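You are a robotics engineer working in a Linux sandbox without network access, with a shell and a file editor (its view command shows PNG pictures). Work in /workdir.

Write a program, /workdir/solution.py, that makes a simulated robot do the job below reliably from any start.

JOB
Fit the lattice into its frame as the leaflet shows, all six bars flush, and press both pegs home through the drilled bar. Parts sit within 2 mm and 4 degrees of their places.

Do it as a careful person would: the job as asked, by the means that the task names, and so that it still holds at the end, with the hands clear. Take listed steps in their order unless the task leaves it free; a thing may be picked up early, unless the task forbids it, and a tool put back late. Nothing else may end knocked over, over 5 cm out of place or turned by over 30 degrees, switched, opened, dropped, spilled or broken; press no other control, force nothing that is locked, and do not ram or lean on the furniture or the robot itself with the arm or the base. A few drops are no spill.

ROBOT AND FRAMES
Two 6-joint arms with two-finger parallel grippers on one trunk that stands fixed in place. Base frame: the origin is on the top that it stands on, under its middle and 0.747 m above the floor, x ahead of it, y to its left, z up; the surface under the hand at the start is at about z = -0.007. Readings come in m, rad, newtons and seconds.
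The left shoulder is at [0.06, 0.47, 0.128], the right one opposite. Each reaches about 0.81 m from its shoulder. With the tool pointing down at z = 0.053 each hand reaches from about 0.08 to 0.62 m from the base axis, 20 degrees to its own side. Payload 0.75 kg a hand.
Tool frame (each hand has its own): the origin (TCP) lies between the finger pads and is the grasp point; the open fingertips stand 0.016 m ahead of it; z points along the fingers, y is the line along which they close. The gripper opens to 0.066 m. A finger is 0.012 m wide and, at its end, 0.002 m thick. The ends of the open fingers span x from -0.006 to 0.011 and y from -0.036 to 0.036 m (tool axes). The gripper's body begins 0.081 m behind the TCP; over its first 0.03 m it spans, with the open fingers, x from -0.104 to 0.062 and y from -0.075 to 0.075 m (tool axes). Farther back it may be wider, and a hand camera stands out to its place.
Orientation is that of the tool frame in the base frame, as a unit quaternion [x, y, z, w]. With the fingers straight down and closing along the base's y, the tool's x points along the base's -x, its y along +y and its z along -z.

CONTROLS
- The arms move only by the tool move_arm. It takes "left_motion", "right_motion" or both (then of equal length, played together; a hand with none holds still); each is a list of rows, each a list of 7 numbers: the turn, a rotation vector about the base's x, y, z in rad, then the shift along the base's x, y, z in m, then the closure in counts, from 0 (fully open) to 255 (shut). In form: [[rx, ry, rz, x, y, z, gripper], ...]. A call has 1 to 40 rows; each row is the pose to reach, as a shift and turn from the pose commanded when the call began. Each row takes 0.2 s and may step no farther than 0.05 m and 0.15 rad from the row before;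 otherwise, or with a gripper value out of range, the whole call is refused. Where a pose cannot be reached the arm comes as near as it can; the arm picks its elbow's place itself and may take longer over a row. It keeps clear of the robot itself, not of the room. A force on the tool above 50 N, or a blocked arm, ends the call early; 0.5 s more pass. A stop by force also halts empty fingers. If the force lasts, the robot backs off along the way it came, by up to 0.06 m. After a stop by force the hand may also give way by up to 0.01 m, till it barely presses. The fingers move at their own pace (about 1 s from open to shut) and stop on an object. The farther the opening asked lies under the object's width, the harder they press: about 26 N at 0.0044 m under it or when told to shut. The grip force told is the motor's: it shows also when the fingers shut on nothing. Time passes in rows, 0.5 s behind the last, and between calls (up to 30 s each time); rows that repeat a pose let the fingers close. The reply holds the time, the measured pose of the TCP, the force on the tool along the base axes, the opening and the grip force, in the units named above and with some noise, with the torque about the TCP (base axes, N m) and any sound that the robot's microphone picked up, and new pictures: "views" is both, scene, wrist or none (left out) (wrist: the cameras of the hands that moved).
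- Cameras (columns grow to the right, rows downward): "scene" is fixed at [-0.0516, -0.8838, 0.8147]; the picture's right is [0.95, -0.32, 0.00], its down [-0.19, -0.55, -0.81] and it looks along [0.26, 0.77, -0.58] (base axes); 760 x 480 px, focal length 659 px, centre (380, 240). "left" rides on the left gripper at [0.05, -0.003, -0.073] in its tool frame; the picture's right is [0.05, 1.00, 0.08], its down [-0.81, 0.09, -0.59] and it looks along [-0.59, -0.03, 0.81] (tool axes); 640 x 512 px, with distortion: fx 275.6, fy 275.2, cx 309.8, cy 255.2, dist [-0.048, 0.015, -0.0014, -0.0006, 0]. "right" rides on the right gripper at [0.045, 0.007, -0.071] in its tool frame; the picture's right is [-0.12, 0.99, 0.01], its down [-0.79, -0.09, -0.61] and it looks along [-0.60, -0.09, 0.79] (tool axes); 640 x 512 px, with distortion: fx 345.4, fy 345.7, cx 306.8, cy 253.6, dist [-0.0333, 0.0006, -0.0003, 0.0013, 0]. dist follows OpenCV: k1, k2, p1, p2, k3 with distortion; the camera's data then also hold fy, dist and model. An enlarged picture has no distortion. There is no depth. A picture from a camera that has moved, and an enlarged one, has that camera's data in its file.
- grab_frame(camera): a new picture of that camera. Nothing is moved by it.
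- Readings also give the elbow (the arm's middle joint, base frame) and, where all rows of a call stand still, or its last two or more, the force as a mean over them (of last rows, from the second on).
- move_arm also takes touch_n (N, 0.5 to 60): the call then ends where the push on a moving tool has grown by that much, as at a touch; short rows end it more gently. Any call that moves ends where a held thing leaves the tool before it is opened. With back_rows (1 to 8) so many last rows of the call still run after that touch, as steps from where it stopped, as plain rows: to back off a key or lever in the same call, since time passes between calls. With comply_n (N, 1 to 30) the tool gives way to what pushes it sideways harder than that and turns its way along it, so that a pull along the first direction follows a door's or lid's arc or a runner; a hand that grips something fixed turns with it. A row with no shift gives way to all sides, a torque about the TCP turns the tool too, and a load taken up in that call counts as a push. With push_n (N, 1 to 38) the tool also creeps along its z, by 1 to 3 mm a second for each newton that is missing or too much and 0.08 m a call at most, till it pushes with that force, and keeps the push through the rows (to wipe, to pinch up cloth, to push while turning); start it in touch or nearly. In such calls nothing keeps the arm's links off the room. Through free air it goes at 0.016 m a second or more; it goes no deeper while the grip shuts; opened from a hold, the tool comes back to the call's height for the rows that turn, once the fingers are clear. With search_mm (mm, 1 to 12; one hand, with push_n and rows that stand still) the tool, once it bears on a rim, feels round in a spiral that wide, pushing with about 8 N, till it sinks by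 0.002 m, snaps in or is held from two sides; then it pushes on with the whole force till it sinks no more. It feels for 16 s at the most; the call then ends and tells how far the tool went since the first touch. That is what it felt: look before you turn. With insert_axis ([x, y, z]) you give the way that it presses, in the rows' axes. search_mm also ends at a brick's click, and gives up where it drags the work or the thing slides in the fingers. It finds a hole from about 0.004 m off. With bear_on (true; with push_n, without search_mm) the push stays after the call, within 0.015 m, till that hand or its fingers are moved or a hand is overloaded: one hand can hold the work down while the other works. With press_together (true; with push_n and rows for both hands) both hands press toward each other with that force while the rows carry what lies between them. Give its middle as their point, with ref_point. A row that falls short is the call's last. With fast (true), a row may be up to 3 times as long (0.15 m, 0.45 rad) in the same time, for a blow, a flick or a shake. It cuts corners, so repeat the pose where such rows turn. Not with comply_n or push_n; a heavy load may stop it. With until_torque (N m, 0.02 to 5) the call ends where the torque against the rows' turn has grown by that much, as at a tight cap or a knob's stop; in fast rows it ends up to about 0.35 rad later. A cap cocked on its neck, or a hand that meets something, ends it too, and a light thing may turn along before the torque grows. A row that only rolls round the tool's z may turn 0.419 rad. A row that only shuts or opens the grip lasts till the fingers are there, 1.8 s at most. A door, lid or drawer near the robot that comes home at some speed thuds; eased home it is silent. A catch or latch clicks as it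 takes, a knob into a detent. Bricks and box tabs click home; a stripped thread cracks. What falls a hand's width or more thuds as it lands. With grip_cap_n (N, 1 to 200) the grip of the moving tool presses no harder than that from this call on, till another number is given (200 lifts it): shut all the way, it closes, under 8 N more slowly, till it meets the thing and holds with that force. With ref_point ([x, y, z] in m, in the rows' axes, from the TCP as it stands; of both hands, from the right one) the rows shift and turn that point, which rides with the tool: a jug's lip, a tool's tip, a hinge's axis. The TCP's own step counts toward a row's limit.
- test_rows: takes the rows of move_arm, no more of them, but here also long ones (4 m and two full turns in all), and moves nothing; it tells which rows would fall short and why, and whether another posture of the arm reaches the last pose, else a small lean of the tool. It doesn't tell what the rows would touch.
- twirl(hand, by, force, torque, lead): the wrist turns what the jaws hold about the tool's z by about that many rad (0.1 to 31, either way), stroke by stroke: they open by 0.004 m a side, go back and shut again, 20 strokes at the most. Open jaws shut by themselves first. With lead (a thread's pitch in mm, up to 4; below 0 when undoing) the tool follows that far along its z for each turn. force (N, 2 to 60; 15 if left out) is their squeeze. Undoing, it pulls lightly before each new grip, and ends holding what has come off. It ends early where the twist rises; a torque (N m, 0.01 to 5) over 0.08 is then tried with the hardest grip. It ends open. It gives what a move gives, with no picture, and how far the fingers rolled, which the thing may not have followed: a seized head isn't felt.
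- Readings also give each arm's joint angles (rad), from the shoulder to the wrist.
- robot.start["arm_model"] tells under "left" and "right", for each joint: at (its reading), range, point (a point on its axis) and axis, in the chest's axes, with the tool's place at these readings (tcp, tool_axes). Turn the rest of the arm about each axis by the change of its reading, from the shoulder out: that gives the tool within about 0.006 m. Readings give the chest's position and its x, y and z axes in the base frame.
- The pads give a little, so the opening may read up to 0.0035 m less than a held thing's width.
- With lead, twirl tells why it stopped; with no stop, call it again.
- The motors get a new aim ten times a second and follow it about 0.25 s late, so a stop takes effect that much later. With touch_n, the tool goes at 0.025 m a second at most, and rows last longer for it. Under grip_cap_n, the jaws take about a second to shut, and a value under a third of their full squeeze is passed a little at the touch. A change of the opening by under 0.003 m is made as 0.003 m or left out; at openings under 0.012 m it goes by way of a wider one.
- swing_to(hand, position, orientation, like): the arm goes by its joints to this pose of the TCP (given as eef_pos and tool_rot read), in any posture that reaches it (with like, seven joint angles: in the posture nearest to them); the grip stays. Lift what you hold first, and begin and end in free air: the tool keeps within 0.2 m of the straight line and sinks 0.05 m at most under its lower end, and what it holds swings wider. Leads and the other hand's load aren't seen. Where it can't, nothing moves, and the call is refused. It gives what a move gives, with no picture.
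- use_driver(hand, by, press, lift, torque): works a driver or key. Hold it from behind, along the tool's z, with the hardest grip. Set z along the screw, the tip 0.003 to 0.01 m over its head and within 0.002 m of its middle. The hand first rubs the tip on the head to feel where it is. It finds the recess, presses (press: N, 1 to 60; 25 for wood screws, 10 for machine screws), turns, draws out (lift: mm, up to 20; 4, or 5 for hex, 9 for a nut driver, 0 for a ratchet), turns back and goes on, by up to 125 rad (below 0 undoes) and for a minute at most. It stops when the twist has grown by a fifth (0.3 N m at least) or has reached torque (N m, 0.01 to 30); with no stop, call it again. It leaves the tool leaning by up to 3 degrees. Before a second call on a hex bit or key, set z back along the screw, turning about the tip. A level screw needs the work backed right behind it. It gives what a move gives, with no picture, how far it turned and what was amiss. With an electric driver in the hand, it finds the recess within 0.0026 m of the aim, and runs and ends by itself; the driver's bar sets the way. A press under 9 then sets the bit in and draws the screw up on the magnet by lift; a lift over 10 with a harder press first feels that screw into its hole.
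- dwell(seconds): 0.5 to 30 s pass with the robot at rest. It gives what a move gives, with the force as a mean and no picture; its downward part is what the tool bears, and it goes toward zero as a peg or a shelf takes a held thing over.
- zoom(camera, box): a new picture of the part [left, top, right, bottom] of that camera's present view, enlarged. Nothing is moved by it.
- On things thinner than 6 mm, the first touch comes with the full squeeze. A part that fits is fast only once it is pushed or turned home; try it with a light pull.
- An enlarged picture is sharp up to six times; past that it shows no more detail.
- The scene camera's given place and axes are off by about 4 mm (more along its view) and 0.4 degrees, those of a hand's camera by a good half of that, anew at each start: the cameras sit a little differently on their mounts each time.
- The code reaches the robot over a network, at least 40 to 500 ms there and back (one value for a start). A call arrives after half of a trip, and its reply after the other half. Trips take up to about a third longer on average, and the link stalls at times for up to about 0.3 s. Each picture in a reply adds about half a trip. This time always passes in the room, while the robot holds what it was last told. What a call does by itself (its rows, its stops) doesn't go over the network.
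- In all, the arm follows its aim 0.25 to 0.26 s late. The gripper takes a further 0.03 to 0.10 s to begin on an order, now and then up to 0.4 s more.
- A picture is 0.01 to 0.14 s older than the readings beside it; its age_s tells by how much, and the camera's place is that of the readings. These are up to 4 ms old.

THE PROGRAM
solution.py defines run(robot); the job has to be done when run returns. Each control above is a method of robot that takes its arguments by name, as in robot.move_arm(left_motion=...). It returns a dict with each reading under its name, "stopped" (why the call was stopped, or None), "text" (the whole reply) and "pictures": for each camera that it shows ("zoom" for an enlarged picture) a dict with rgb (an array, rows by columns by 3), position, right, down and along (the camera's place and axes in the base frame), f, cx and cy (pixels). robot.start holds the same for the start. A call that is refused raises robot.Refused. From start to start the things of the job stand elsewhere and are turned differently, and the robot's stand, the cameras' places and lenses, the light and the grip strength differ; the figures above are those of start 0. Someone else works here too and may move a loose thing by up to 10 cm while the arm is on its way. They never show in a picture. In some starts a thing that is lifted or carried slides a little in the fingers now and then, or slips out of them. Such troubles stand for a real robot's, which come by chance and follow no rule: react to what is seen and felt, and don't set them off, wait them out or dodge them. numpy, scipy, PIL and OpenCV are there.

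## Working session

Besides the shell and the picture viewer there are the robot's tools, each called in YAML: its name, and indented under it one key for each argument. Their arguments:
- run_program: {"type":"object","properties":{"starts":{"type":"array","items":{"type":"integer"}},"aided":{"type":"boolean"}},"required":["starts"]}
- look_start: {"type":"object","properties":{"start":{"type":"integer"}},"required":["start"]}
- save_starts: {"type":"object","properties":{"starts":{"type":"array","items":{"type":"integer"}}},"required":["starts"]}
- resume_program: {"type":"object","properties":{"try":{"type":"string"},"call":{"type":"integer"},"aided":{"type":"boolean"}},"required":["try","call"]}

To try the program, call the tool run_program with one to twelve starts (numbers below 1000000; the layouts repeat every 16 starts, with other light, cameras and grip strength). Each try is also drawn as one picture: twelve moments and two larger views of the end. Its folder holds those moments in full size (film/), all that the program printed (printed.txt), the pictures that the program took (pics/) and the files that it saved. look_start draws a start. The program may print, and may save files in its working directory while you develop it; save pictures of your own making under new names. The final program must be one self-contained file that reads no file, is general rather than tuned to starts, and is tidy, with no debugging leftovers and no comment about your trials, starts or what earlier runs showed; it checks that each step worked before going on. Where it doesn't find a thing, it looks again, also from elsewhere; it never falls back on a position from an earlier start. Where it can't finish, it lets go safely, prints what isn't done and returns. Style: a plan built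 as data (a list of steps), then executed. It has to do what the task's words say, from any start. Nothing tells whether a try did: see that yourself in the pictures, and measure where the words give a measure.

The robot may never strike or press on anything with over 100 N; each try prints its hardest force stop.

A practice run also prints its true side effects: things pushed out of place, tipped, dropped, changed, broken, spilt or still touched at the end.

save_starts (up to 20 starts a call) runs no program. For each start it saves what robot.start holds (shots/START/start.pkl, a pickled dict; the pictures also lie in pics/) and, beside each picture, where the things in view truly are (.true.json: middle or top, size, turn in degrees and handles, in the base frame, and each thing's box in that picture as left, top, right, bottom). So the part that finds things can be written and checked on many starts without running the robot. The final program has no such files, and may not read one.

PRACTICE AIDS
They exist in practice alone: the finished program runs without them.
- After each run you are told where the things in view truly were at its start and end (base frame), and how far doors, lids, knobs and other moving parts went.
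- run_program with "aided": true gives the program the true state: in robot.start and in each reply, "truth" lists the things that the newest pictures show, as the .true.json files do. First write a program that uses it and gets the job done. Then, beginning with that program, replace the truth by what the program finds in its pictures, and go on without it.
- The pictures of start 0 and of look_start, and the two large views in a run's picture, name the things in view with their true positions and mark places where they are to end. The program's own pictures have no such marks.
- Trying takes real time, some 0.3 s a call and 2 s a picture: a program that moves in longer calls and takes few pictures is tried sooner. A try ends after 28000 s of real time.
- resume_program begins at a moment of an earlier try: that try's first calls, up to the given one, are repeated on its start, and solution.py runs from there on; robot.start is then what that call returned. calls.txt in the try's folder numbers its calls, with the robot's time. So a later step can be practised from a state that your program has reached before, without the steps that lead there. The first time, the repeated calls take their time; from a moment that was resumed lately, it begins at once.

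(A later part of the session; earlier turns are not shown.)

run_program:
  starts: [2,3,4,5,6,8,9,10,12,13,14,0]
  aided: true

```text
start 2: the program ran to its end; ended at 914 s after 326 calls; force stops 0; side effects: none; picture: runs/054_start2/film.png
truly, at the start (base frame, m): lattice frame middle [0.251, 0.013, 0.008], turned -72.0 degrees; pale lattice bar middle [0.22, 0.18, 0.008], turned 18.0 degrees; pale lattice bar middle [0.412, -0.248, 0.008], turned -175.0 degrees; pale lattice bar middle [0.31, -0.179, 0.008], turned 9.0 degrees; brown lattice bar middle [0.203, 0.233, 0.008], turned 22.0 degrees; drilled lattice bar middle [0.301, -0.131, 0.008], turned 14.0 degrees; brown lattice bar middle [0.065, 0.272, 0.008], turned -176.0 degrees; dark peg middle [0.206, 0.359, 0.024], turned -152.0 degrees; dark peg middle [0.246, 0.363, 0.024], turned -109.0 degrees; lattice leaflet middle [0.552, 0.051, 0.136], turned -77.0 degrees; peg block middle [0.226, 0.361, 0.006], turned 6.0 degrees; brass spacer middle [0.297, -0.304, 0.007], turned -90.0 degrees; red wedge middle [0.116, 0.617, 0.023], turned -73.0 degrees; brass spacer middle [0.389, -0.32, 0.007], turned -124.0 degrees
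truly, at the end (base frame, m): lattice frame middle [0.25, 0.006, 0.008], turned -72.0 degrees; pale lattice bar middle [0.233, 0.058, 0.008], turned 18.0 degrees; pale lattice bar middle [0.266, -0.046, 0.008], turned -162.0 degrees; pale lattice bar middle [0.25, 0.006, 0.008], turned 18.0 degrees; brown lattice bar middle [0.198, -0.011, 0.008], turned -72.0 degrees; drilled lattice bar middle [0.25, 0.006, 0.008], turned 108.0 degrees; brown lattice bar middle [0.302, 0.023, 0.008], turned 108.0 degrees; dark peg middle [0.261, 0.297, 0.0], turned -157.0 degrees; peg block middle [0.226, 0.361, 0.006], turned 6.0 degrees; brass spacer middle [0.297, -0.304, 0.007], turned -90.0 degrees; short rail blank middle [0.263, -0.595, 0.008], turned -95.0 degrees; brass spacer middle [0.389, -0.32, 0.007], turned -124.0 degrees; red wedge middle [0.116, 0.617, 0.023], turned -73.0 degrees; guide bar middle [0.476, -0.517, 0.004], turned -78.0 degrees; drill jig leaflet middle [0.677, -0.487, 0.136], turned -76.0 degrees; bush block middle [0.455, -0.774, 0.006], turned 14.0 degrees
Trying to set the first peg: TEST DROP
Trying to set the first peg: the hand has no proper grip on the peg
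Trying to set the first peg: the hand has no proper grip on the peg
Trying to set the first peg: the hand has no proper grip on the peg
Trying to set the first peg: the hand has no proper grip on the peg
Trying to set the first peg: the hand has no proper grip on the peg
Trying to set the first peg: the hand has no proper grip on the peg
Not done: set the first peg; press the first peg home; set the second peg; press the second peg home; check that all bars are flush

start 3: the program ran to its end; ended at 964 s after 372 calls; force stops 0; side effects: none; picture: runs/054_start3/film.png
truly, at the start (base frame, m): lattice frame middle [0.317, -0.006, 0.007], turned -77.0 degrees; pale lattice bar middle [0.28, -0.187, 0.007], turned -166.0 degrees; pale lattice bar middle [0.418, -0.249, 0.007], turned 13.0 degrees; pale lattice bar middle [0.298, 0.222, 0.007], turned -164.0 degrees; brown lattice bar middle [0.291, 0.157, 0.007], turned -162.0 degrees; drilled lattice bar middle [0.154, 0.241, 0.007], turned -174.0 degrees; brown lattice bar middle [0.46, -0.197, 0.007], turned 10.0 degrees; dark peg middle [0.298, 0.322, 0.023], turned 45.0 degrees; dark peg middle [0.337, 0.338, 0.023], turned 135.0 degrees; brass spacer middle [0.379, -0.327, 0.006], turned -83.0 degrees; brass spacer middle [0.445, -0.322, 0.006], turned -108.0 degrees; peg block middle [0.317, 0.33, 0.005], turned 22.0 degrees; lattice leaflet middle [0.585, 0.108, 0.133], turned -79.0 degrees
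truly, at the end (base frame, m): lattice frame middle [0.311, 0.004, 0.007], turned -77.0 degrees; pale lattice bar middle [0.311, 0.004, 0.007], turned -167.0 degrees; pale lattice bar middle [0.323, -0.051, 0.007], turned 13.0 degrees; pale lattice bar middle [0.298, 0.059, 0.007], turned -167.0 degrees; brown lattice bar middle [0.366, 0.017, 0.007], turned 103.0 degrees; drilled lattice bar middle [0.311, 0.004, 0.007], turned 103.0 degrees; brown lattice bar middle [0.255, -0.009, 0.007], turned 103.0 degrees; dark peg middle [0.314, -0.073, 0.011], turned -88.0 degrees; dark peg middle [0.337, 0.339, 0.023], turned 135.0 degrees; peg block middle [0.318, 0.331, 0.005], turned 22.0 degrees; brass spacer middle [0.379, -0.327, 0.006], turned -83.0 degrees; short rail blank middle [0.283, -0.619, 0.007], turned -88.0 degrees; brass spacer middle [0.445, -0.322, 0.006], turned -108.0 degrees; red wedge middle [0.219, 0.654, 0.022], turned -87.0 degrees; guide bar middle [0.582, -0.586, 0.003], turned -73.0 degrees; lattice leaflet middle [0.585, 0.108, 0.133], turned -79.0 degrees
Trying to fit the first pale bar: the pale bar is not where it was
Trying to set the first peg: TEST DROP
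Trying to press the first peg home: the peg is not home
Trying to press the first peg home: the peg is not home
Trying to press the first peg home: the peg is not home
Trying to press the first peg home: the peg is not home
Trying to press the first peg home: the peg is not home
Trying to press the first peg home: the peg is not home
Trying to press the first peg home: the peg is not home
Not done: press the first peg home; set the second peg; press the second peg home; check that all bars are flush

start 4: the program ran to its end; ended at 901 s after 320 calls; force stops 0; side effects: none; picture: runs/054_start4/film.png
truly, at the start (base frame, m): lattice frame middle [0.21, 0.007, 0.003], turned 98.0 degrees; pale lattice bar middle [0.281, -0.143, 0.003], turned -172.0 degrees; pale lattice bar middle [0.339, -0.278, 0.003], turned -155.0 degrees; pale lattice bar middle [0.195, 0.191, 0.003], turned 7.0 degrees; brown lattice bar middle [0.342, 0.328, 0.003], turned -170.0 degrees; drilled lattice bar middle [0.234, 0.231, 0.003], turned -170.0 degrees; brown lattice bar middle [0.311, -0.204, 0.003], turned 16.0 degrees; dark peg middle [0.1, 0.305, 0.018], turned -60.0 degrees; dark peg middle [0.139, 0.307, 0.018], turned -72.0 degrees; lattice leaflet middle [0.495, 0.089, 0.122], turned -80.0 degrees; brass spacer middle [0.373, -0.333, 0.003], turned -86.0 degrees; peg block middle [0.12, 0.306, 0.002], turned 2.0 degrees; brass spacer middle [0.26, -0.388, 0.003], turned -108.0 degrees
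truly, at the end (base frame, m): lattice frame middle [0.219, 0.006, 0.003], turned 99.0 degrees; pale lattice bar middle [0.219, 0.006, 0.003], turned -171.0 degrees; pale lattice bar middle [0.227, -0.046, 0.003], turned -171.0 degrees; pale lattice bar middle [0.211, 0.058, 0.003], turned 9.0 degrees; brown lattice bar middle [0.271, 0.015, 0.003], turned 99.0 degrees; drilled lattice bar middle [0.219, 0.006, 0.003], turned 99.0 degrees; brown lattice bar middle [0.166, -0.002, 0.003], turned 99.0 degrees; dark peg middle [0.194, -0.027, -0.004], turned -137.0 degrees; dark peg middle [0.236, -0.099, 0.011], turned -151.0 degrees; brass spacer middle [0.26, -0.388, 0.003], turned -108.0 degrees; short rail blank middle [0.218, -0.564, 0.004], turned -105.0 degrees; brass spacer middle [0.373, -0.333, 0.003], turned -86.0 degrees; peg block middle [0.12, 0.306, 0.002], turned 3.0 degrees; red wedge middle [0.153, 0.634, 0.02], turned -104.0 degrees; guide bar middle [0.508, -0.529, 0.0], turned -84.0 degrees; drill jig leaflet middle [0.637, -0.512, 0.122], turned -80.0 degrees
Trying to set the first peg: TEST DROP
Trying to set the second peg: TEST DROP
Trying to set the second peg: no loose peg is seen
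Trying to set the second peg: no loose peg is seen
Trying to set the second peg: the hand has no proper grip on the peg
Trying to set the second peg: no loose peg is seen
Trying to set the second peg: the peg is not where it was
Trying to set the second peg: no loose peg is seen
Not done: set the second peg; press the second peg home; check that all bars are flush

start 5: the program ran to its end; ended at 1643 s after 601 calls; force stops 0; side effects: none; picture: runs/054_start5/film.png
truly, at the start (base frame, m): lattice frame middle [0.325, -0.03, 0.009], turned -16.0 degrees; pale lattice bar middle [0.319, -0.359, 0.009], turned 177.0 degrees; pale lattice bar middle [0.33, 0.357, 0.009], turned -164.0 degrees; pale lattice bar middle [0.331, 0.179, 0.009], turned -6.0 degrees; brown lattice bar middle [0.338, -0.237, 0.009], turned -13.0 degrees; drilled lattice bar middle [0.273, -0.286, 0.009], turned 1.0 degrees; brown lattice bar middle [0.359, 0.137, 0.009], turned -5.0 degrees; dark peg middle [0.277, 0.271, 0.025], turned 60.0 degrees; dark peg middle [0.316, 0.277, 0.025], turned -94.0 degrees; peg block middle [0.297, 0.274, 0.008], turned 10.0 degrees; lattice leaflet middle [0.607, -0.022, 0.121], turned -97.0 degrees
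truly, at the end (base frame, m): lattice frame middle [0.333, -0.039, 0.009], turned -14.0 degrees; pale lattice bar middle [0.385, -0.052, 0.009], turned -104.0 degrees; pale lattice bar middle [0.281, -0.025, 0.009], turned 76.0 degrees; pale lattice bar middle [0.333, -0.039, 0.009], turned -104.0 degrees; brown lattice bar middle [0.32, -0.091, 0.009], turned -14.0 degrees; drilled lattice bar middle [0.333, -0.039, 0.009], turned -15.0 degrees; brown lattice bar middle [0.346, 0.013, 0.009], turned -14.0 degrees; dark peg middle [0.312, -0.084, 0.038], turned 49.0 degrees; dark peg middle [0.437, -0.066, 0.016], turned 167.0 degrees; brass spacer middle [0.194, -0.404, 0.008], turned -113.0 degrees; brass spacer middle [0.36, -0.438, 0.008], turned -51.0 degrees; red wedge middle [0.289, 0.597, 0.027], turned -76.0 degrees; peg block middle [0.297, 0.275, 0.008], turned 10.0 degrees; dowel block middle [0.161, 0.625, 0.008], turned 21.0 degrees; short rail blank middle [0.172, -0.65, 0.009], turned -93.0 degrees; guide bar middle [0.376, -0.667, 0.006], turned -96.0 degrees
Trying to set the first peg: TEST DROP
Trying to set the first peg: the hand has no proper grip on the peg
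Trying to set the first peg: the hand has no proper grip on the peg
Trying to set the first peg: the hand has no proper grip on the peg
Trying to press the first peg home: the right arm stopped: stopped in row 28 (right hand): the arm was blocked; the commanded pose is now the measured one
Trying to press the first peg home: the peg is not home
Trying to press the first peg home: the peg is not home
Trying to press the first peg home: the right arm stopped: stopped in row 18 (right hand): the arm was blocked; the commanded pose is now the measured one
Trying to press the first peg home: the peg is not home
Trying to press the first peg home: the right arm stopped: stopped in row 15 (right hand): the arm was blocked; the commanded pose is now the measured one
Trying to set the second peg: TEST DROP
Trying to set the second peg: the peg is not where it was
Trying to set the second peg: no loose peg is seen
Trying to set the second peg: no loose peg is seen
Trying to set the second peg: the hand has no proper grip on the peg
Trying to set the second peg: the hand has no proper grip on the peg
Trying to set the second peg: the hand has no proper grip on the peg
Not done: set the second peg; press the second peg home; check that all bars are flush

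start 6: the program ran to its end; ended at 1046 s after 325 calls; force stops 0; side effects: none; picture: runs/054_start6/film.png
truly, at the start (base frame, m): lattice frame middle [0.234, 0.168, 0.003], turned -176.0 degrees; pale lattice bar middle [0.319, 0.313, 0.003], turned 4.0 degrees; pale lattice bar middle [0.257, 0.59, 0.003], turned 20.0 degrees; pale lattice bar middle [0.277, -0.05, 0.003], turned 176.0 degrees; brown lattice bar middle [0.321, -0.124, 0.003], turned 8.0 degrees; drilled lattice bar middle [0.287, -0.183, 0.003], turned -180.0 degrees; brown lattice bar middle [0.349, 0.379, 0.003], turned 4.0 degrees; dark peg middle [0.298, 0.467, 0.018], turned 22.0 degrees; dark peg middle [0.335, 0.47, 0.018], turned 69.0 degrees; guide bar middle [0.48, -0.445, 0.001], turned -88.0 degrees; short rail blank middle [0.264, -0.393, 0.003], turned -90.0 degrees; bush block middle [0.408, -0.663, 0.003], turned 7.0 degrees; brass spacer middle [0.345, -0.267, 0.004], turned -131.0 degrees; drill jig leaflet middle [0.659, -0.402, 0.128], turned -82.0 degrees; brass spacer middle [0.41, -0.245, 0.004], turned -46.0 degrees; peg block middle [0.317, 0.469, 0.002], turned 4.0 degrees
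truly, at the end (base frame, m): lattice frame middle [0.234, 0.165, 0.003], turned -177.0 degrees; pale lattice bar middle [0.234, 0.165, 0.003], turned -87.0 degrees; pale lattice bar middle [0.284, 0.168, 0.003], turned -87.0 degrees; pale lattice bar middle [0.184, 0.163, 0.003], turned 93.0 degrees; brown lattice bar middle [0.237, 0.115, 0.003], turned 3.0 degrees; drilled lattice bar middle [0.233, 0.165, 0.003], turned -177.0 degrees; brown lattice bar middle [0.231, 0.215, 0.003], turned 3.0 degrees; short rail blank middle [0.264, -0.393, 0.003], turned -90.0 degrees; peg block middle [0.314, 0.468, 0.002], turned 4.0 degrees; brass spacer middle [0.345, -0.267, 0.004], turned -131.0 degrees; guide bar middle [0.48, -0.445, 0.001], turned -88.0 degrees; brass spacer middle [0.41, -0.245, 0.004], turned -46.0 degrees; bush block middle [0.408, -0.663, 0.003], turned 7.0 degrees; red wedge middle [0.18, 0.744, 0.018], turned -75.0 degrees; drill jig leaflet middle [0.659, -0.402, 0.128], turned -82.0 degrees
Trying to set the first peg: TEST DROP
Trying to set the first peg: the hand has no proper grip on the peg
Trying to set the first peg: the hand has no proper grip on the peg
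Trying to set the second peg: TEST DROP
All steps are done.

start 8: the program ran to its end; ended at 828 s after 262 calls; force stops 0; side effects: none; picture: runs/054_start8/film.png
truly, at the start (base frame, m): lattice frame middle [0.299, -0.107, 0.009], turned -107.0 degrees; pale lattice bar middle [0.331, 0.063, 0.009], turned -3.0 degrees; pale lattice bar middle [0.255, 0.251, 0.009], turned 149.0 degrees; pale lattice bar middle [0.354, -0.444, 0.009], turned 163.0 degrees; brown lattice bar middle [0.302, -0.303, 0.009], turned 167.0 degrees; drilled lattice bar middle [0.407, 0.112, 0.009], turned 175.0 degrees; brown lattice bar middle [0.249, -0.333, 0.009], turned -9.0 degrees; lattice leaflet middle [0.584, -0.208, 0.128], turned -97.0 degrees; peg block middle [0.474, 0.223, 0.008], turned -12.0 degrees; brass spacer middle [0.277, -0.512, 0.009], turned -142.0 degrees; brass spacer middle [0.223, -0.5, 0.009], turned -84.0 degrees
truly, at the end (base frame, m): lattice frame middle [0.296, -0.1, 0.009], turned -106.0 degrees; pale lattice bar middle [0.296, -0.1, 0.009], turned -16.0 degrees; pale lattice bar middle [0.312, -0.047, 0.009], turned 164.0 degrees; pale lattice bar middle [0.281, -0.153, 0.009], turned 164.0 degrees; brown lattice bar middle [0.243, -0.085, 0.009], turned -106.0 degrees; drilled lattice bar middle [0.297, -0.1, 0.009], turned 74.0 degrees; brown lattice bar middle [0.35, -0.116, 0.009], turned 74.0 degrees; dark peg middle [0.327, 0.007, 0.017], turned -179.0 degrees; dark peg middle [0.265, -0.208, 0.017], turned -150.0 degrees; red wedge middle [0.309, 0.532, 0.026], turned -43.0 degrees; brass spacer middle [0.277, -0.512, 0.009], turned -142.0 degrees; brass spacer middle [0.223, -0.5, 0.009],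 turned -84.0 degrees; dowel block middle [0.258, 0.6, 0.008], turned 16.0 degrees; short rail blank middle [0.155, -0.643, 0.009], turned -108.0 degrees; guide bar middle [0.364, -0.725, 0.006], turned -89.0 degrees; peg block middle [0.473, 0.223, 0.008], turned -12.0 degrees
Trying to set the first peg: TEST DROP
Trying to set the second peg: TEST DROP
Trying to set the second peg: the hand has no proper grip on the peg
All steps are done.

start 9: the program ran to its end; ended at 1194 s after 392 calls; force stops 0; side effects: none; picture: runs/054_start9/film.png
truly, at the start (base frame, m): lattice frame middle [0.301, 0.058, 0.005], turned -76.0 degrees; pale lattice bar middle [0.281, 0.204, 0.005], turned 10.0 degrees; pale lattice bar middle [0.372, -0.266, 0.005], turned -166.0 degrees; pale lattice bar middle [0.246, 0.307, 0.005], turned 7.0 degrees; brown lattice bar middle [0.257, -0.132, 0.005], turned 22.0 degrees; drilled lattice bar middle [0.326, 0.27, 0.005], turned -163.0 degrees; brown lattice bar middle [0.319, -0.189, 0.005], turned -162.0 degrees; dark peg middle [0.336, 0.433, 0.02], turned 35.0 degrees; dark peg middle [0.371, 0.45, 0.02], turned 148.0 degrees; lattice leaflet middle [0.554, 0.067, 0.124], turned -74.0 degrees; brass spacer middle [0.3, -0.386, 0.005], turned -48.0 degrees; brass spacer middle [0.434, -0.349, 0.005], turned -40.0 degrees; peg block middle [0.353, 0.442, 0.003], turned 26.0 degrees
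truly, at the end (base frame, m): lattice frame middle [0.332, 0.047, 0.005], turned -79.0 degrees; pale lattice bar middle [0.332, 0.047, 0.005], turned 11.0 degrees; pale lattice bar middle [0.342, -0.004, 0.005], turned -169.0 degrees; pale lattice bar middle [0.323, 0.099, 0.005], turned 11.0 degrees; brown lattice bar middle [0.384, 0.057, 0.005], turned 101.0 degrees; drilled lattice bar middle [0.332, 0.047, 0.005], turned 101.0 degrees; brown lattice bar middle [0.281, 0.038, 0.005], turned -79.0 degrees; dark peg middle [0.352, -0.057, 0.012], turned 129.0 degrees; brass spacer middle [0.3, -0.386, 0.005], turned -48.0 degrees; peg block middle [0.352, 0.441, 0.003], turned 25.0 degrees; short rail blank middle [0.29, -0.546, 0.005], turned -73.0 degrees; brass spacer middle [0.434, -0.349, 0.005], turned -40.0 degrees; guide bar middle [0.532, -0.495, 0.001], turned -89.0 degrees; bush block middle [0.468, -0.75, 0.004], turned 12.0 degrees
Trying to fit the drilled bar: the drilled bar is not where it was
Trying to set the first peg: TEST DROP
Trying to set the first peg: the hand has no proper grip on the peg
Trying to set the second peg: TEST DROP
Trying to set the second peg: the hand has no proper grip on the peg
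Trying to set the second peg: the hand has no proper grip on the peg
Trying to set the second peg: no loose peg is seen
Trying to set the second peg: no loose peg is seen
Trying to set the second peg: the peg is not where it was
Trying to set the second peg: the hand has no proper grip on the peg
Not done: set the second peg; press the second peg home; check that all bars are flush

start 10: the program ran to its end; ended at 812 s after 285 calls; force stops 0; side effects: none; picture: runs/054_start10/film.png
truly, at the start (base frame, m): lattice frame middle [0.318, -0.022, 0.007], turned -82.0 degrees; pale lattice bar middle [0.372, 0.428, 0.007], turned 171.0 degrees; pale lattice bar middle [0.36, 0.265, 0.007], turned -170.0 degrees; pale lattice bar middle [0.321, -0.312, 0.007], turned -178.0 degrees; brown lattice bar middle [0.372, 0.197, 0.007], turned 28.0 degrees; drilled lattice bar middle [0.385, -0.202, 0.007], turned 171.0 degrees; brown lattice bar middle [0.294, -0.26, 0.007], turned 3.0 degrees; dark peg middle [0.4, 0.327, 0.024], turned 161.0 degrees; dark peg middle [0.443, 0.328, 0.024], turned 141.0 degrees; lattice leaflet middle [0.616, 0.002, 0.121], turned -87.0 degrees; peg block middle [0.422, 0.327, 0.006], turned 1.0 degrees; brass spacer middle [0.372, -0.367, 0.006], turned -94.0 degrees; brass spacer middle [0.437, -0.367, 0.006], turned -76.0 degrees
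truly, at the end (base frame, m): lattice frame middle [0.316, -0.023, 0.007], turned -82.0 degrees; pale lattice bar middle [0.308, 0.034, 0.007], turned -172.0 degrees; pale lattice bar middle [0.316, -0.023, 0.007], turned -172.0 degrees; pale lattice bar middle [0.325, -0.08, 0.007], turned -172.0 degrees; brown lattice bar middle [0.374, -0.015, 0.007], turned 98.0 degrees; drilled lattice bar middle [0.316, -0.023, 0.007], turned -82.0 degrees; brown lattice bar middle [0.259, -0.032, 0.007], turned 98.0 degrees; dark peg middle [0.333, -0.139, 0.015], turned 2.0 degrees; dark peg middle [0.299, 0.093, 0.015], turned 172.0 degrees; short rail blank middle [0.233, -0.561, 0.007], turned -95.0 degrees; brass spacer middle [0.372, -0.367, 0.006], turned -94.0 degrees; red wedge middle [0.232, 0.625, 0.024], turned -140.0 degrees; brass spacer middle [0.437, -0.367, 0.006], turned -76.0 degrees; peg block middle [0.423, 0.326, 0.006], turned 1.0 degrees; dowel block middle [0.116, 0.628, 0.006], turned 13.0 degrees; guide bar middle [0.491, -0.562, 0.003], turned -74.0 degrees
Trying to set the first peg: TEST DROP
Trying to set the first peg: the left arm stopped: stopped in row 4 (left hand): the held thing left the tool; the commanded pose is now the measured one
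Trying to set the second peg: TEST DROP
All steps are done.

start 12: the program ran to its end; ended at 911 s after 321 calls; force stops 0; side effects: lt peg0 was dropped, not set down; picture: runs/054_start12/film.png
truly, at the start (base frame, m): lattice frame middle [0.251, 0.0, 0.004], turned 93.0 degrees; pale lattice bar middle [0.507, -0.277, 0.004], turned -164.0 degrees; pale lattice bar middle [0.33, -0.194, 0.004], turned 7.0 degrees; pale lattice bar middle [0.177, 0.267, 0.004], turned 7.0 degrees; brown lattice bar middle [0.278, 0.153, 0.004], turned 178.0 degrees; drilled lattice bar middle [0.261, 0.228, 0.004], turned -164.0 degrees; brown lattice bar middle [0.354, -0.235, 0.004], turned 13.0 degrees; dark peg middle [0.235, 0.354, 0.019], turned -133.0 degrees; dark peg middle [0.273, 0.341, 0.019], turned 44.0 degrees; lattice leaflet middle [0.559, 0.052, 0.135], turned -81.0 degrees; peg block middle [0.254, 0.348, 0.002], turned -19.0 degrees; brass spacer middle [0.388, -0.416, 0.003], turned -89.0 degrees
truly, at the end (base frame, m): lattice frame middle [0.249, 0.004, 0.004], turned 93.0 degrees; pale lattice bar middle [0.253, -0.051, 0.004], turned -177.0 degrees; pale lattice bar middle [0.249, 0.004, 0.004], turned 3.0 degrees; pale lattice bar middle [0.246, 0.059, 0.004], turned 3.0 degrees; brown lattice bar middle [0.304, 0.007, 0.004], turned 93.0 degrees; drilled lattice bar middle [0.249, 0.004, 0.004], turned 93.0 degrees; brown lattice bar middle [0.194, 0.001, 0.004], turned 93.0 degrees; dark peg middle [0.255, 0.268, -0.004], turned -129.0 degrees; dark peg middle [0.273, 0.341, 0.019], turned 44.0 degrees; brass spacer middle [0.295, -0.45, 0.003], turned -79.0 degrees; peg block middle [0.254, 0.347, 0.002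], turned -19.0 degrees; brass spacer middle [0.388, -0.416, 0.003], turned -89.0 degrees; red wedge middle [0.216, 0.634, 0.021], turned -54.0 degrees; short rail blank middle [0.285, -0.64, 0.004], turned -85.0 degrees; guide bar middle [0.492, -0.573, -0.001], turned -74.0 degrees; dowel block middle [0.031, 0.63, 0.003], turned 12.0 degrees
Trying to fit the second pale bar: the pale bar is not where it was
Trying to set the first peg: TEST DROP
Trying to set the first peg: the hand has no proper grip on the peg
Trying to set the first peg: the hand has no proper grip on the peg
Trying to set the first peg: the hand has no proper grip on the peg
Trying to set the first peg: the hand has no proper grip on the peg
Trying to set the first peg: the hand has no proper grip on the peg
Trying to set the first peg: the hand has no proper grip on the peg
Not done: set the first peg; press the first peg home; set the second peg; press the second peg home; check that all bars are flush

start 13: the program ran to its end; ended at 1127 s after 372 calls; force stops 0; side effects: dj spacer0 was pushed out of place; lt peg0 was dropped, not set down; picture: runs/054_start13/film.png
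truly, at the start (base frame, m): lattice frame middle [0.344, -0.08, 0.003], turned -98.0 degrees; pale lattice bar middle [0.353, 0.131, 0.003], turned 178.0 degrees; pale lattice bar middle [0.378, -0.255, 0.003], turned 178.0 degrees; pale lattice bar middle [0.372, 0.167, 0.003], turned -2.0 degrees; brown lattice bar middle [0.342, 0.079, 0.003], turned -5.0 degrees; drilled lattice bar middle [0.28, -0.391, 0.003], turned 167.0 degrees; brown lattice bar middle [0.227, -0.31, 0.003], turned 3.0 degrees; dark peg middle [0.302, 0.256, 0.018], turned 55.0 degrees; dark peg middle [0.336, 0.233, 0.018], turned 121.0 degrees; peg block middle [0.319, 0.245, 0.001], turned -33.0 degrees; lattice leaflet middle [0.633, -0.138, 0.132], turned -96.0 degrees; brass spacer middle [0.279, -0.438, 0.002], turned -56.0 degrees; brass spacer middle [0.363, -0.459, 0.002], turned -145.0 degrees
truly, at the end (base frame, m): lattice frame middle [0.39, -0.083, 0.003], turned -111.0 degrees; pale lattice bar middle [0.39, -0.083, 0.003], turned 159.0 degrees; pale lattice bar middle [0.371, -0.134, 0.003], turned 159.0 degrees; pale lattice bar middle [0.409, -0.032, 0.003], turned -21.0 degrees; brown lattice bar middle [0.301, -0.313, -0.001], turned 93.0 degrees; drilled lattice bar middle [0.39, -0.083, 0.003], turned -111.0 degrees; brown lattice bar middle [0.441, -0.102, 0.003], turned 69.0 degrees; dark peg middle [0.366, -0.042, -0.005], turned 141.0 degrees; dark peg middle [0.351, -0.186, 0.011], turned -141.0 degrees; brass spacer middle [0.259, -0.503, 0.002], turned 177.0 degrees; trial dowel middle [0.302, 0.541, 0.019], turned -107.0 degrees; trial dowel middle [0.267, 0.551, 0.019], turned -107.0 degrees; trial dowel middle [0.232, 0.562, 0.019], turned -107.0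 degrees; brass spacer middle [0.363, -0.459, 0.002], turned -145.0 degrees; trial dowel middle [0.312, 0.576, 0.019], turned -107.0 degrees; trial dowel middle [0.277, 0.586, 0.019], turned -107.0 degrees
Trying to set the first peg: TEST DROP
Trying to set the second peg: TEST DROP
Trying to set the second peg: the hand has no proper grip on the peg
Trying to set the second peg: the peg is not where it was
Trying to set the second peg: the hand has no proper grip on the peg
Trying to set the second peg: the hand has no proper grip on the peg
Trying to set the second peg: the fallen peg is out of reach
Trying to set the second peg: the hand has no proper grip on the peg
Not done: set the second peg; press the second peg home; check that all bars are flush

start 14: the program ran to its end; ended at 1191 s after 396 calls; force stops 0; side effects: none; picture: runs/054_start14/film.png
truly, at the start (base frame, m): lattice frame middle [0.205, 0.001, 0.007], turned 6.0 degrees; pale lattice bar middle [0.309, 0.179, 0.007], turned 1.0 degrees; pale lattice bar middle [0.328, 0.239, 0.007], turned 11.0 degrees; pale lattice bar middle [0.291, -0.293, 0.007], turned -162.0 degrees; brown lattice bar middle [0.282, 0.305, 0.007], turned 12.0 degrees; drilled lattice bar middle [0.341, -0.153, 0.007], turned 7.0 degrees; brown lattice bar middle [0.204, -0.218, 0.007], turned 14.0 degrees; dark peg middle [0.268, 0.381, 0.023], turned 40.0 degrees; dark peg middle [0.31, 0.378, 0.023], turned 102.0 degrees; guide bar middle [0.49, -0.556, 0.002], turned -95.0 degrees; brass spacer middle [0.336, -0.345, 0.007], turned -74.0 degrees; short rail blank middle [0.293, -0.585, 0.006], turned -90.0 degrees; brass spacer middle [0.274, -0.348, 0.007], turned -93.0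 degrees; drill jig leaflet middle [0.648, -0.542, 0.127], turned -84.0 degrees; peg block middle [0.289, 0.38, 0.005], turned -4.0 degrees; bush block middle [0.388, -0.793, 0.006], turned 6.0 degrees
truly, at the end (base frame, m): lattice frame middle [0.203, -0.004, 0.007], turned 6.0 degrees; pale lattice bar middle [0.203, -0.004, 0.007], turned -84.0 degrees; pale lattice bar middle [0.259, 0.003, 0.007], turned -84.0 degrees; pale lattice bar middle [0.147, -0.011, 0.007], turned -84.0 degrees; brown lattice bar middle [0.197, 0.052, 0.007], turned 6.0 degrees; drilled lattice bar middle [0.203, -0.004, 0.007], turned 6.0 degrees; brown lattice bar middle [0.209, -0.06, 0.007], turned 6.0 degrees; dark peg middle [0.316, 0.009, 0.015], turned -92.0 degrees; dark peg middle [0.116, 0.016, -0.001], turned -83.0 degrees; peg block middle [0.283, 0.38, 0.005], turned -4.0 degrees; brass spacer middle [0.274, -0.348, 0.007], turned -93.0 degrees; brass spacer middle [0.336, -0.345, 0.007], turned -74.0 degrees; short rail blank middle [0.293, -0.585, 0.006], turned -90.0 degrees; guide bar middle [0.49, -0.556, 0.002], turned -95.0 degrees; drill jig leaflet middle [0.648, -0.542, 0.127], turned -84.0 degrees; bush block middle [0.388, -0.793, 0.006], turned 6.0 degrees
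Trying to set the first peg: TEST DROP
Trying to set the first peg: the left arm stopped: stopped in row 3 (left hand): the held thing left the tool; the commanded pose is now the measured one
Trying to set the second peg: TEST DROP
Trying to set the second peg: the hand has no proper grip on the peg
Trying to set the second peg: the hand has no proper grip on the peg
Trying to set the second peg: the hand has no proper grip on the peg
Trying to set the second peg: the hand has no proper grip on the peg
Trying to set the second peg: the peg is not where it was
Trying to set the second peg: the peg is not where it was
Not done: set the second peg; press the second peg home; check that all bars are flush

start 0: the program ran to its end; ended at 833 s after 285 calls; force stops 1, the hardest at 50 N; side effects: none; picture: runs/054_start0/film.png
truly, at the start (base frame, m): lattice frame middle [0.301, 0.055, 0.004], turned -91.0 degrees; pale lattice bar middle [0.205, 0.239, 0.004], turned 23.0 degrees; pale lattice bar middle [0.256, -0.146, 0.004], turned 175.0 degrees; pale lattice bar middle [0.269, -0.096, 0.004], turned -1.0 degrees; brown lattice bar middle [0.307, 0.315, 0.004], turned 4.0 degrees; drilled lattice bar middle [0.189, -0.224, 0.004], turned 2.0 degrees; brown lattice bar middle [0.282, 0.52, 0.004], turned -24.0 degrees; dark peg middle [0.195, 0.376, 0.018], turned 122.0 degrees; dark peg middle [0.232, 0.367, 0.018], turned -95.0 degrees; peg block middle [0.213, 0.372, 0.002], turned -14.0 degrees; lattice leaflet middle [0.542, 0.03, 0.124], turned -87.0 degrees; brass spacer middle [0.317, -0.294, 0.005], turned -135.0 degrees; brass spacer middle [0.195, -0.323, 0.005], turned -114.0 degrees; red wedge middle [0.283, 0.737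, 0.022], turned -111.0 degrees
truly, at the end (base frame, m): lattice frame middle [0.306, 0.051, 0.004], turned -91.0 degrees; pale lattice bar middle [0.307, 0.103, 0.004], turned -1.0 degrees; pale lattice bar middle [0.305, -0.001, 0.004], turned 179.0 degrees; pale lattice bar middle [0.306, 0.051, 0.004], turned -1.0 degrees; brown lattice bar middle [0.358, 0.049, 0.004], turned -91.0 degrees; drilled lattice bar middle [0.306, 0.051, 0.004], turned 89.0 degrees; brown lattice bar middle [0.254, 0.052, 0.004], turned -91.0 degrees; dark peg middle [0.308, 0.156, 0.011], turned 107.0 degrees; peg block middle [0.213, 0.375, 0.002], turned -12.0 degrees; brass spacer middle [0.195, -0.323, 0.005], turned -114.0 degrees; brass spacer middle [0.317, -0.294, 0.005], turned -135.0 degrees; guide bar middle [0.412, -0.486, 0.0], turned -104.0 degrees; short rail blank middle [0.186, -0.601, 0.003], turned -124.0 degrees; drill jig leaflet middle [0.575, -0.534, 0.124], turned -90.0 degrees; red wedge middle [0.283, 0.737, 0.022], turned -111.0 degrees; bush block middle [0.293, -0.76, 0.003], turned 0.0 degrees
Trying to set the first peg: TEST DROP
Trying to set the first peg: the left arm stopped: stopped in row 1 (left hand): the force on the tool passed its limit at 50 N (the readings are from after the stop); the commanded pose is now the measured one
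Trying to set the second peg: TEST DROP
All steps are done.
```

```bash
cd /workdir && ls && wc -l src/* && ls dev && ls runs | tail -30
```

```text
__pycache__
dev
pics
runs
shots
solution.py
src
start0
v
  118 src/a_geo.py
  350 src/b_vis.py
  226 src/c_arm.py
  360 src/d_bench.py
  731 src/e_job.py
 1785 total
an1.py
an10.py
an2.py
an3.py
an4.py
an5.py
an6.py
an7.py
an8.py
an9.py
arm.py
build.sh
cal1.py
cal2.py
cal3.py
cal4.py
calls.py
crops.py
drop.py
drop2.py
drop3.py
drop4.py
ed.py
env.py
exp1.py
exp2.py
exp3.py
exp4.py
exp5.py
exp6.py
exp7.py
expc.py
final.py
final_037.py
final_039.py
final_047.py
find.py
fr.pkl
fr.py
fr2.py
fr3.py
kin.py
lay.py
log.py
margins.py
mont.py
pegdata.py
pegdrop.py
pegs.py
pegs2.py
pegs3.py
pegtr.py
probe.py
rel.py
resume.py
seat.py
short.py
show.py
src_016
src_018
src_020
src_029
src_031
src_034
src_037
src_039
src_047
stock.out
stock.py
sum.py
t1.py
t10.py
t11.py
t12.py
t13.py
t14.py
t15.py
t16.py
t17.py
t18.py
t19.py
t2.py
t20.py
t21.py
t22.py
t23.py
t24.py
t25.py
t26.pkl
t26.py
t27.py
t28.pkl
t28.py
t29.py
t3.py
t30.py
t31.py
t32.py
t33.py
t34.py
t35.py
t36.pkl
t36.py
t37.py
t38.pkl
t38.py
t39.py
t4.py
t40.py
t41.py
t42.py
t5.py
t6.py
t7.py
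t8.py
t9.py
tr.py
truth.py
util.py
vis.py
wrap.py
047_start171
048_start166
049_start166
050_start166
051_start166
052_start166
053_start10
053_start11
053_start12
053_start13
053_start14
053_start2
053_start3
053_start4
053_start5
053_start6
053_start8
053_start9
054_start0
054_start10
054_start12
054_start13
054_start14
054_start2
054_start3
054_start4
054_start5
054_start6
054_start8
054_start9
```

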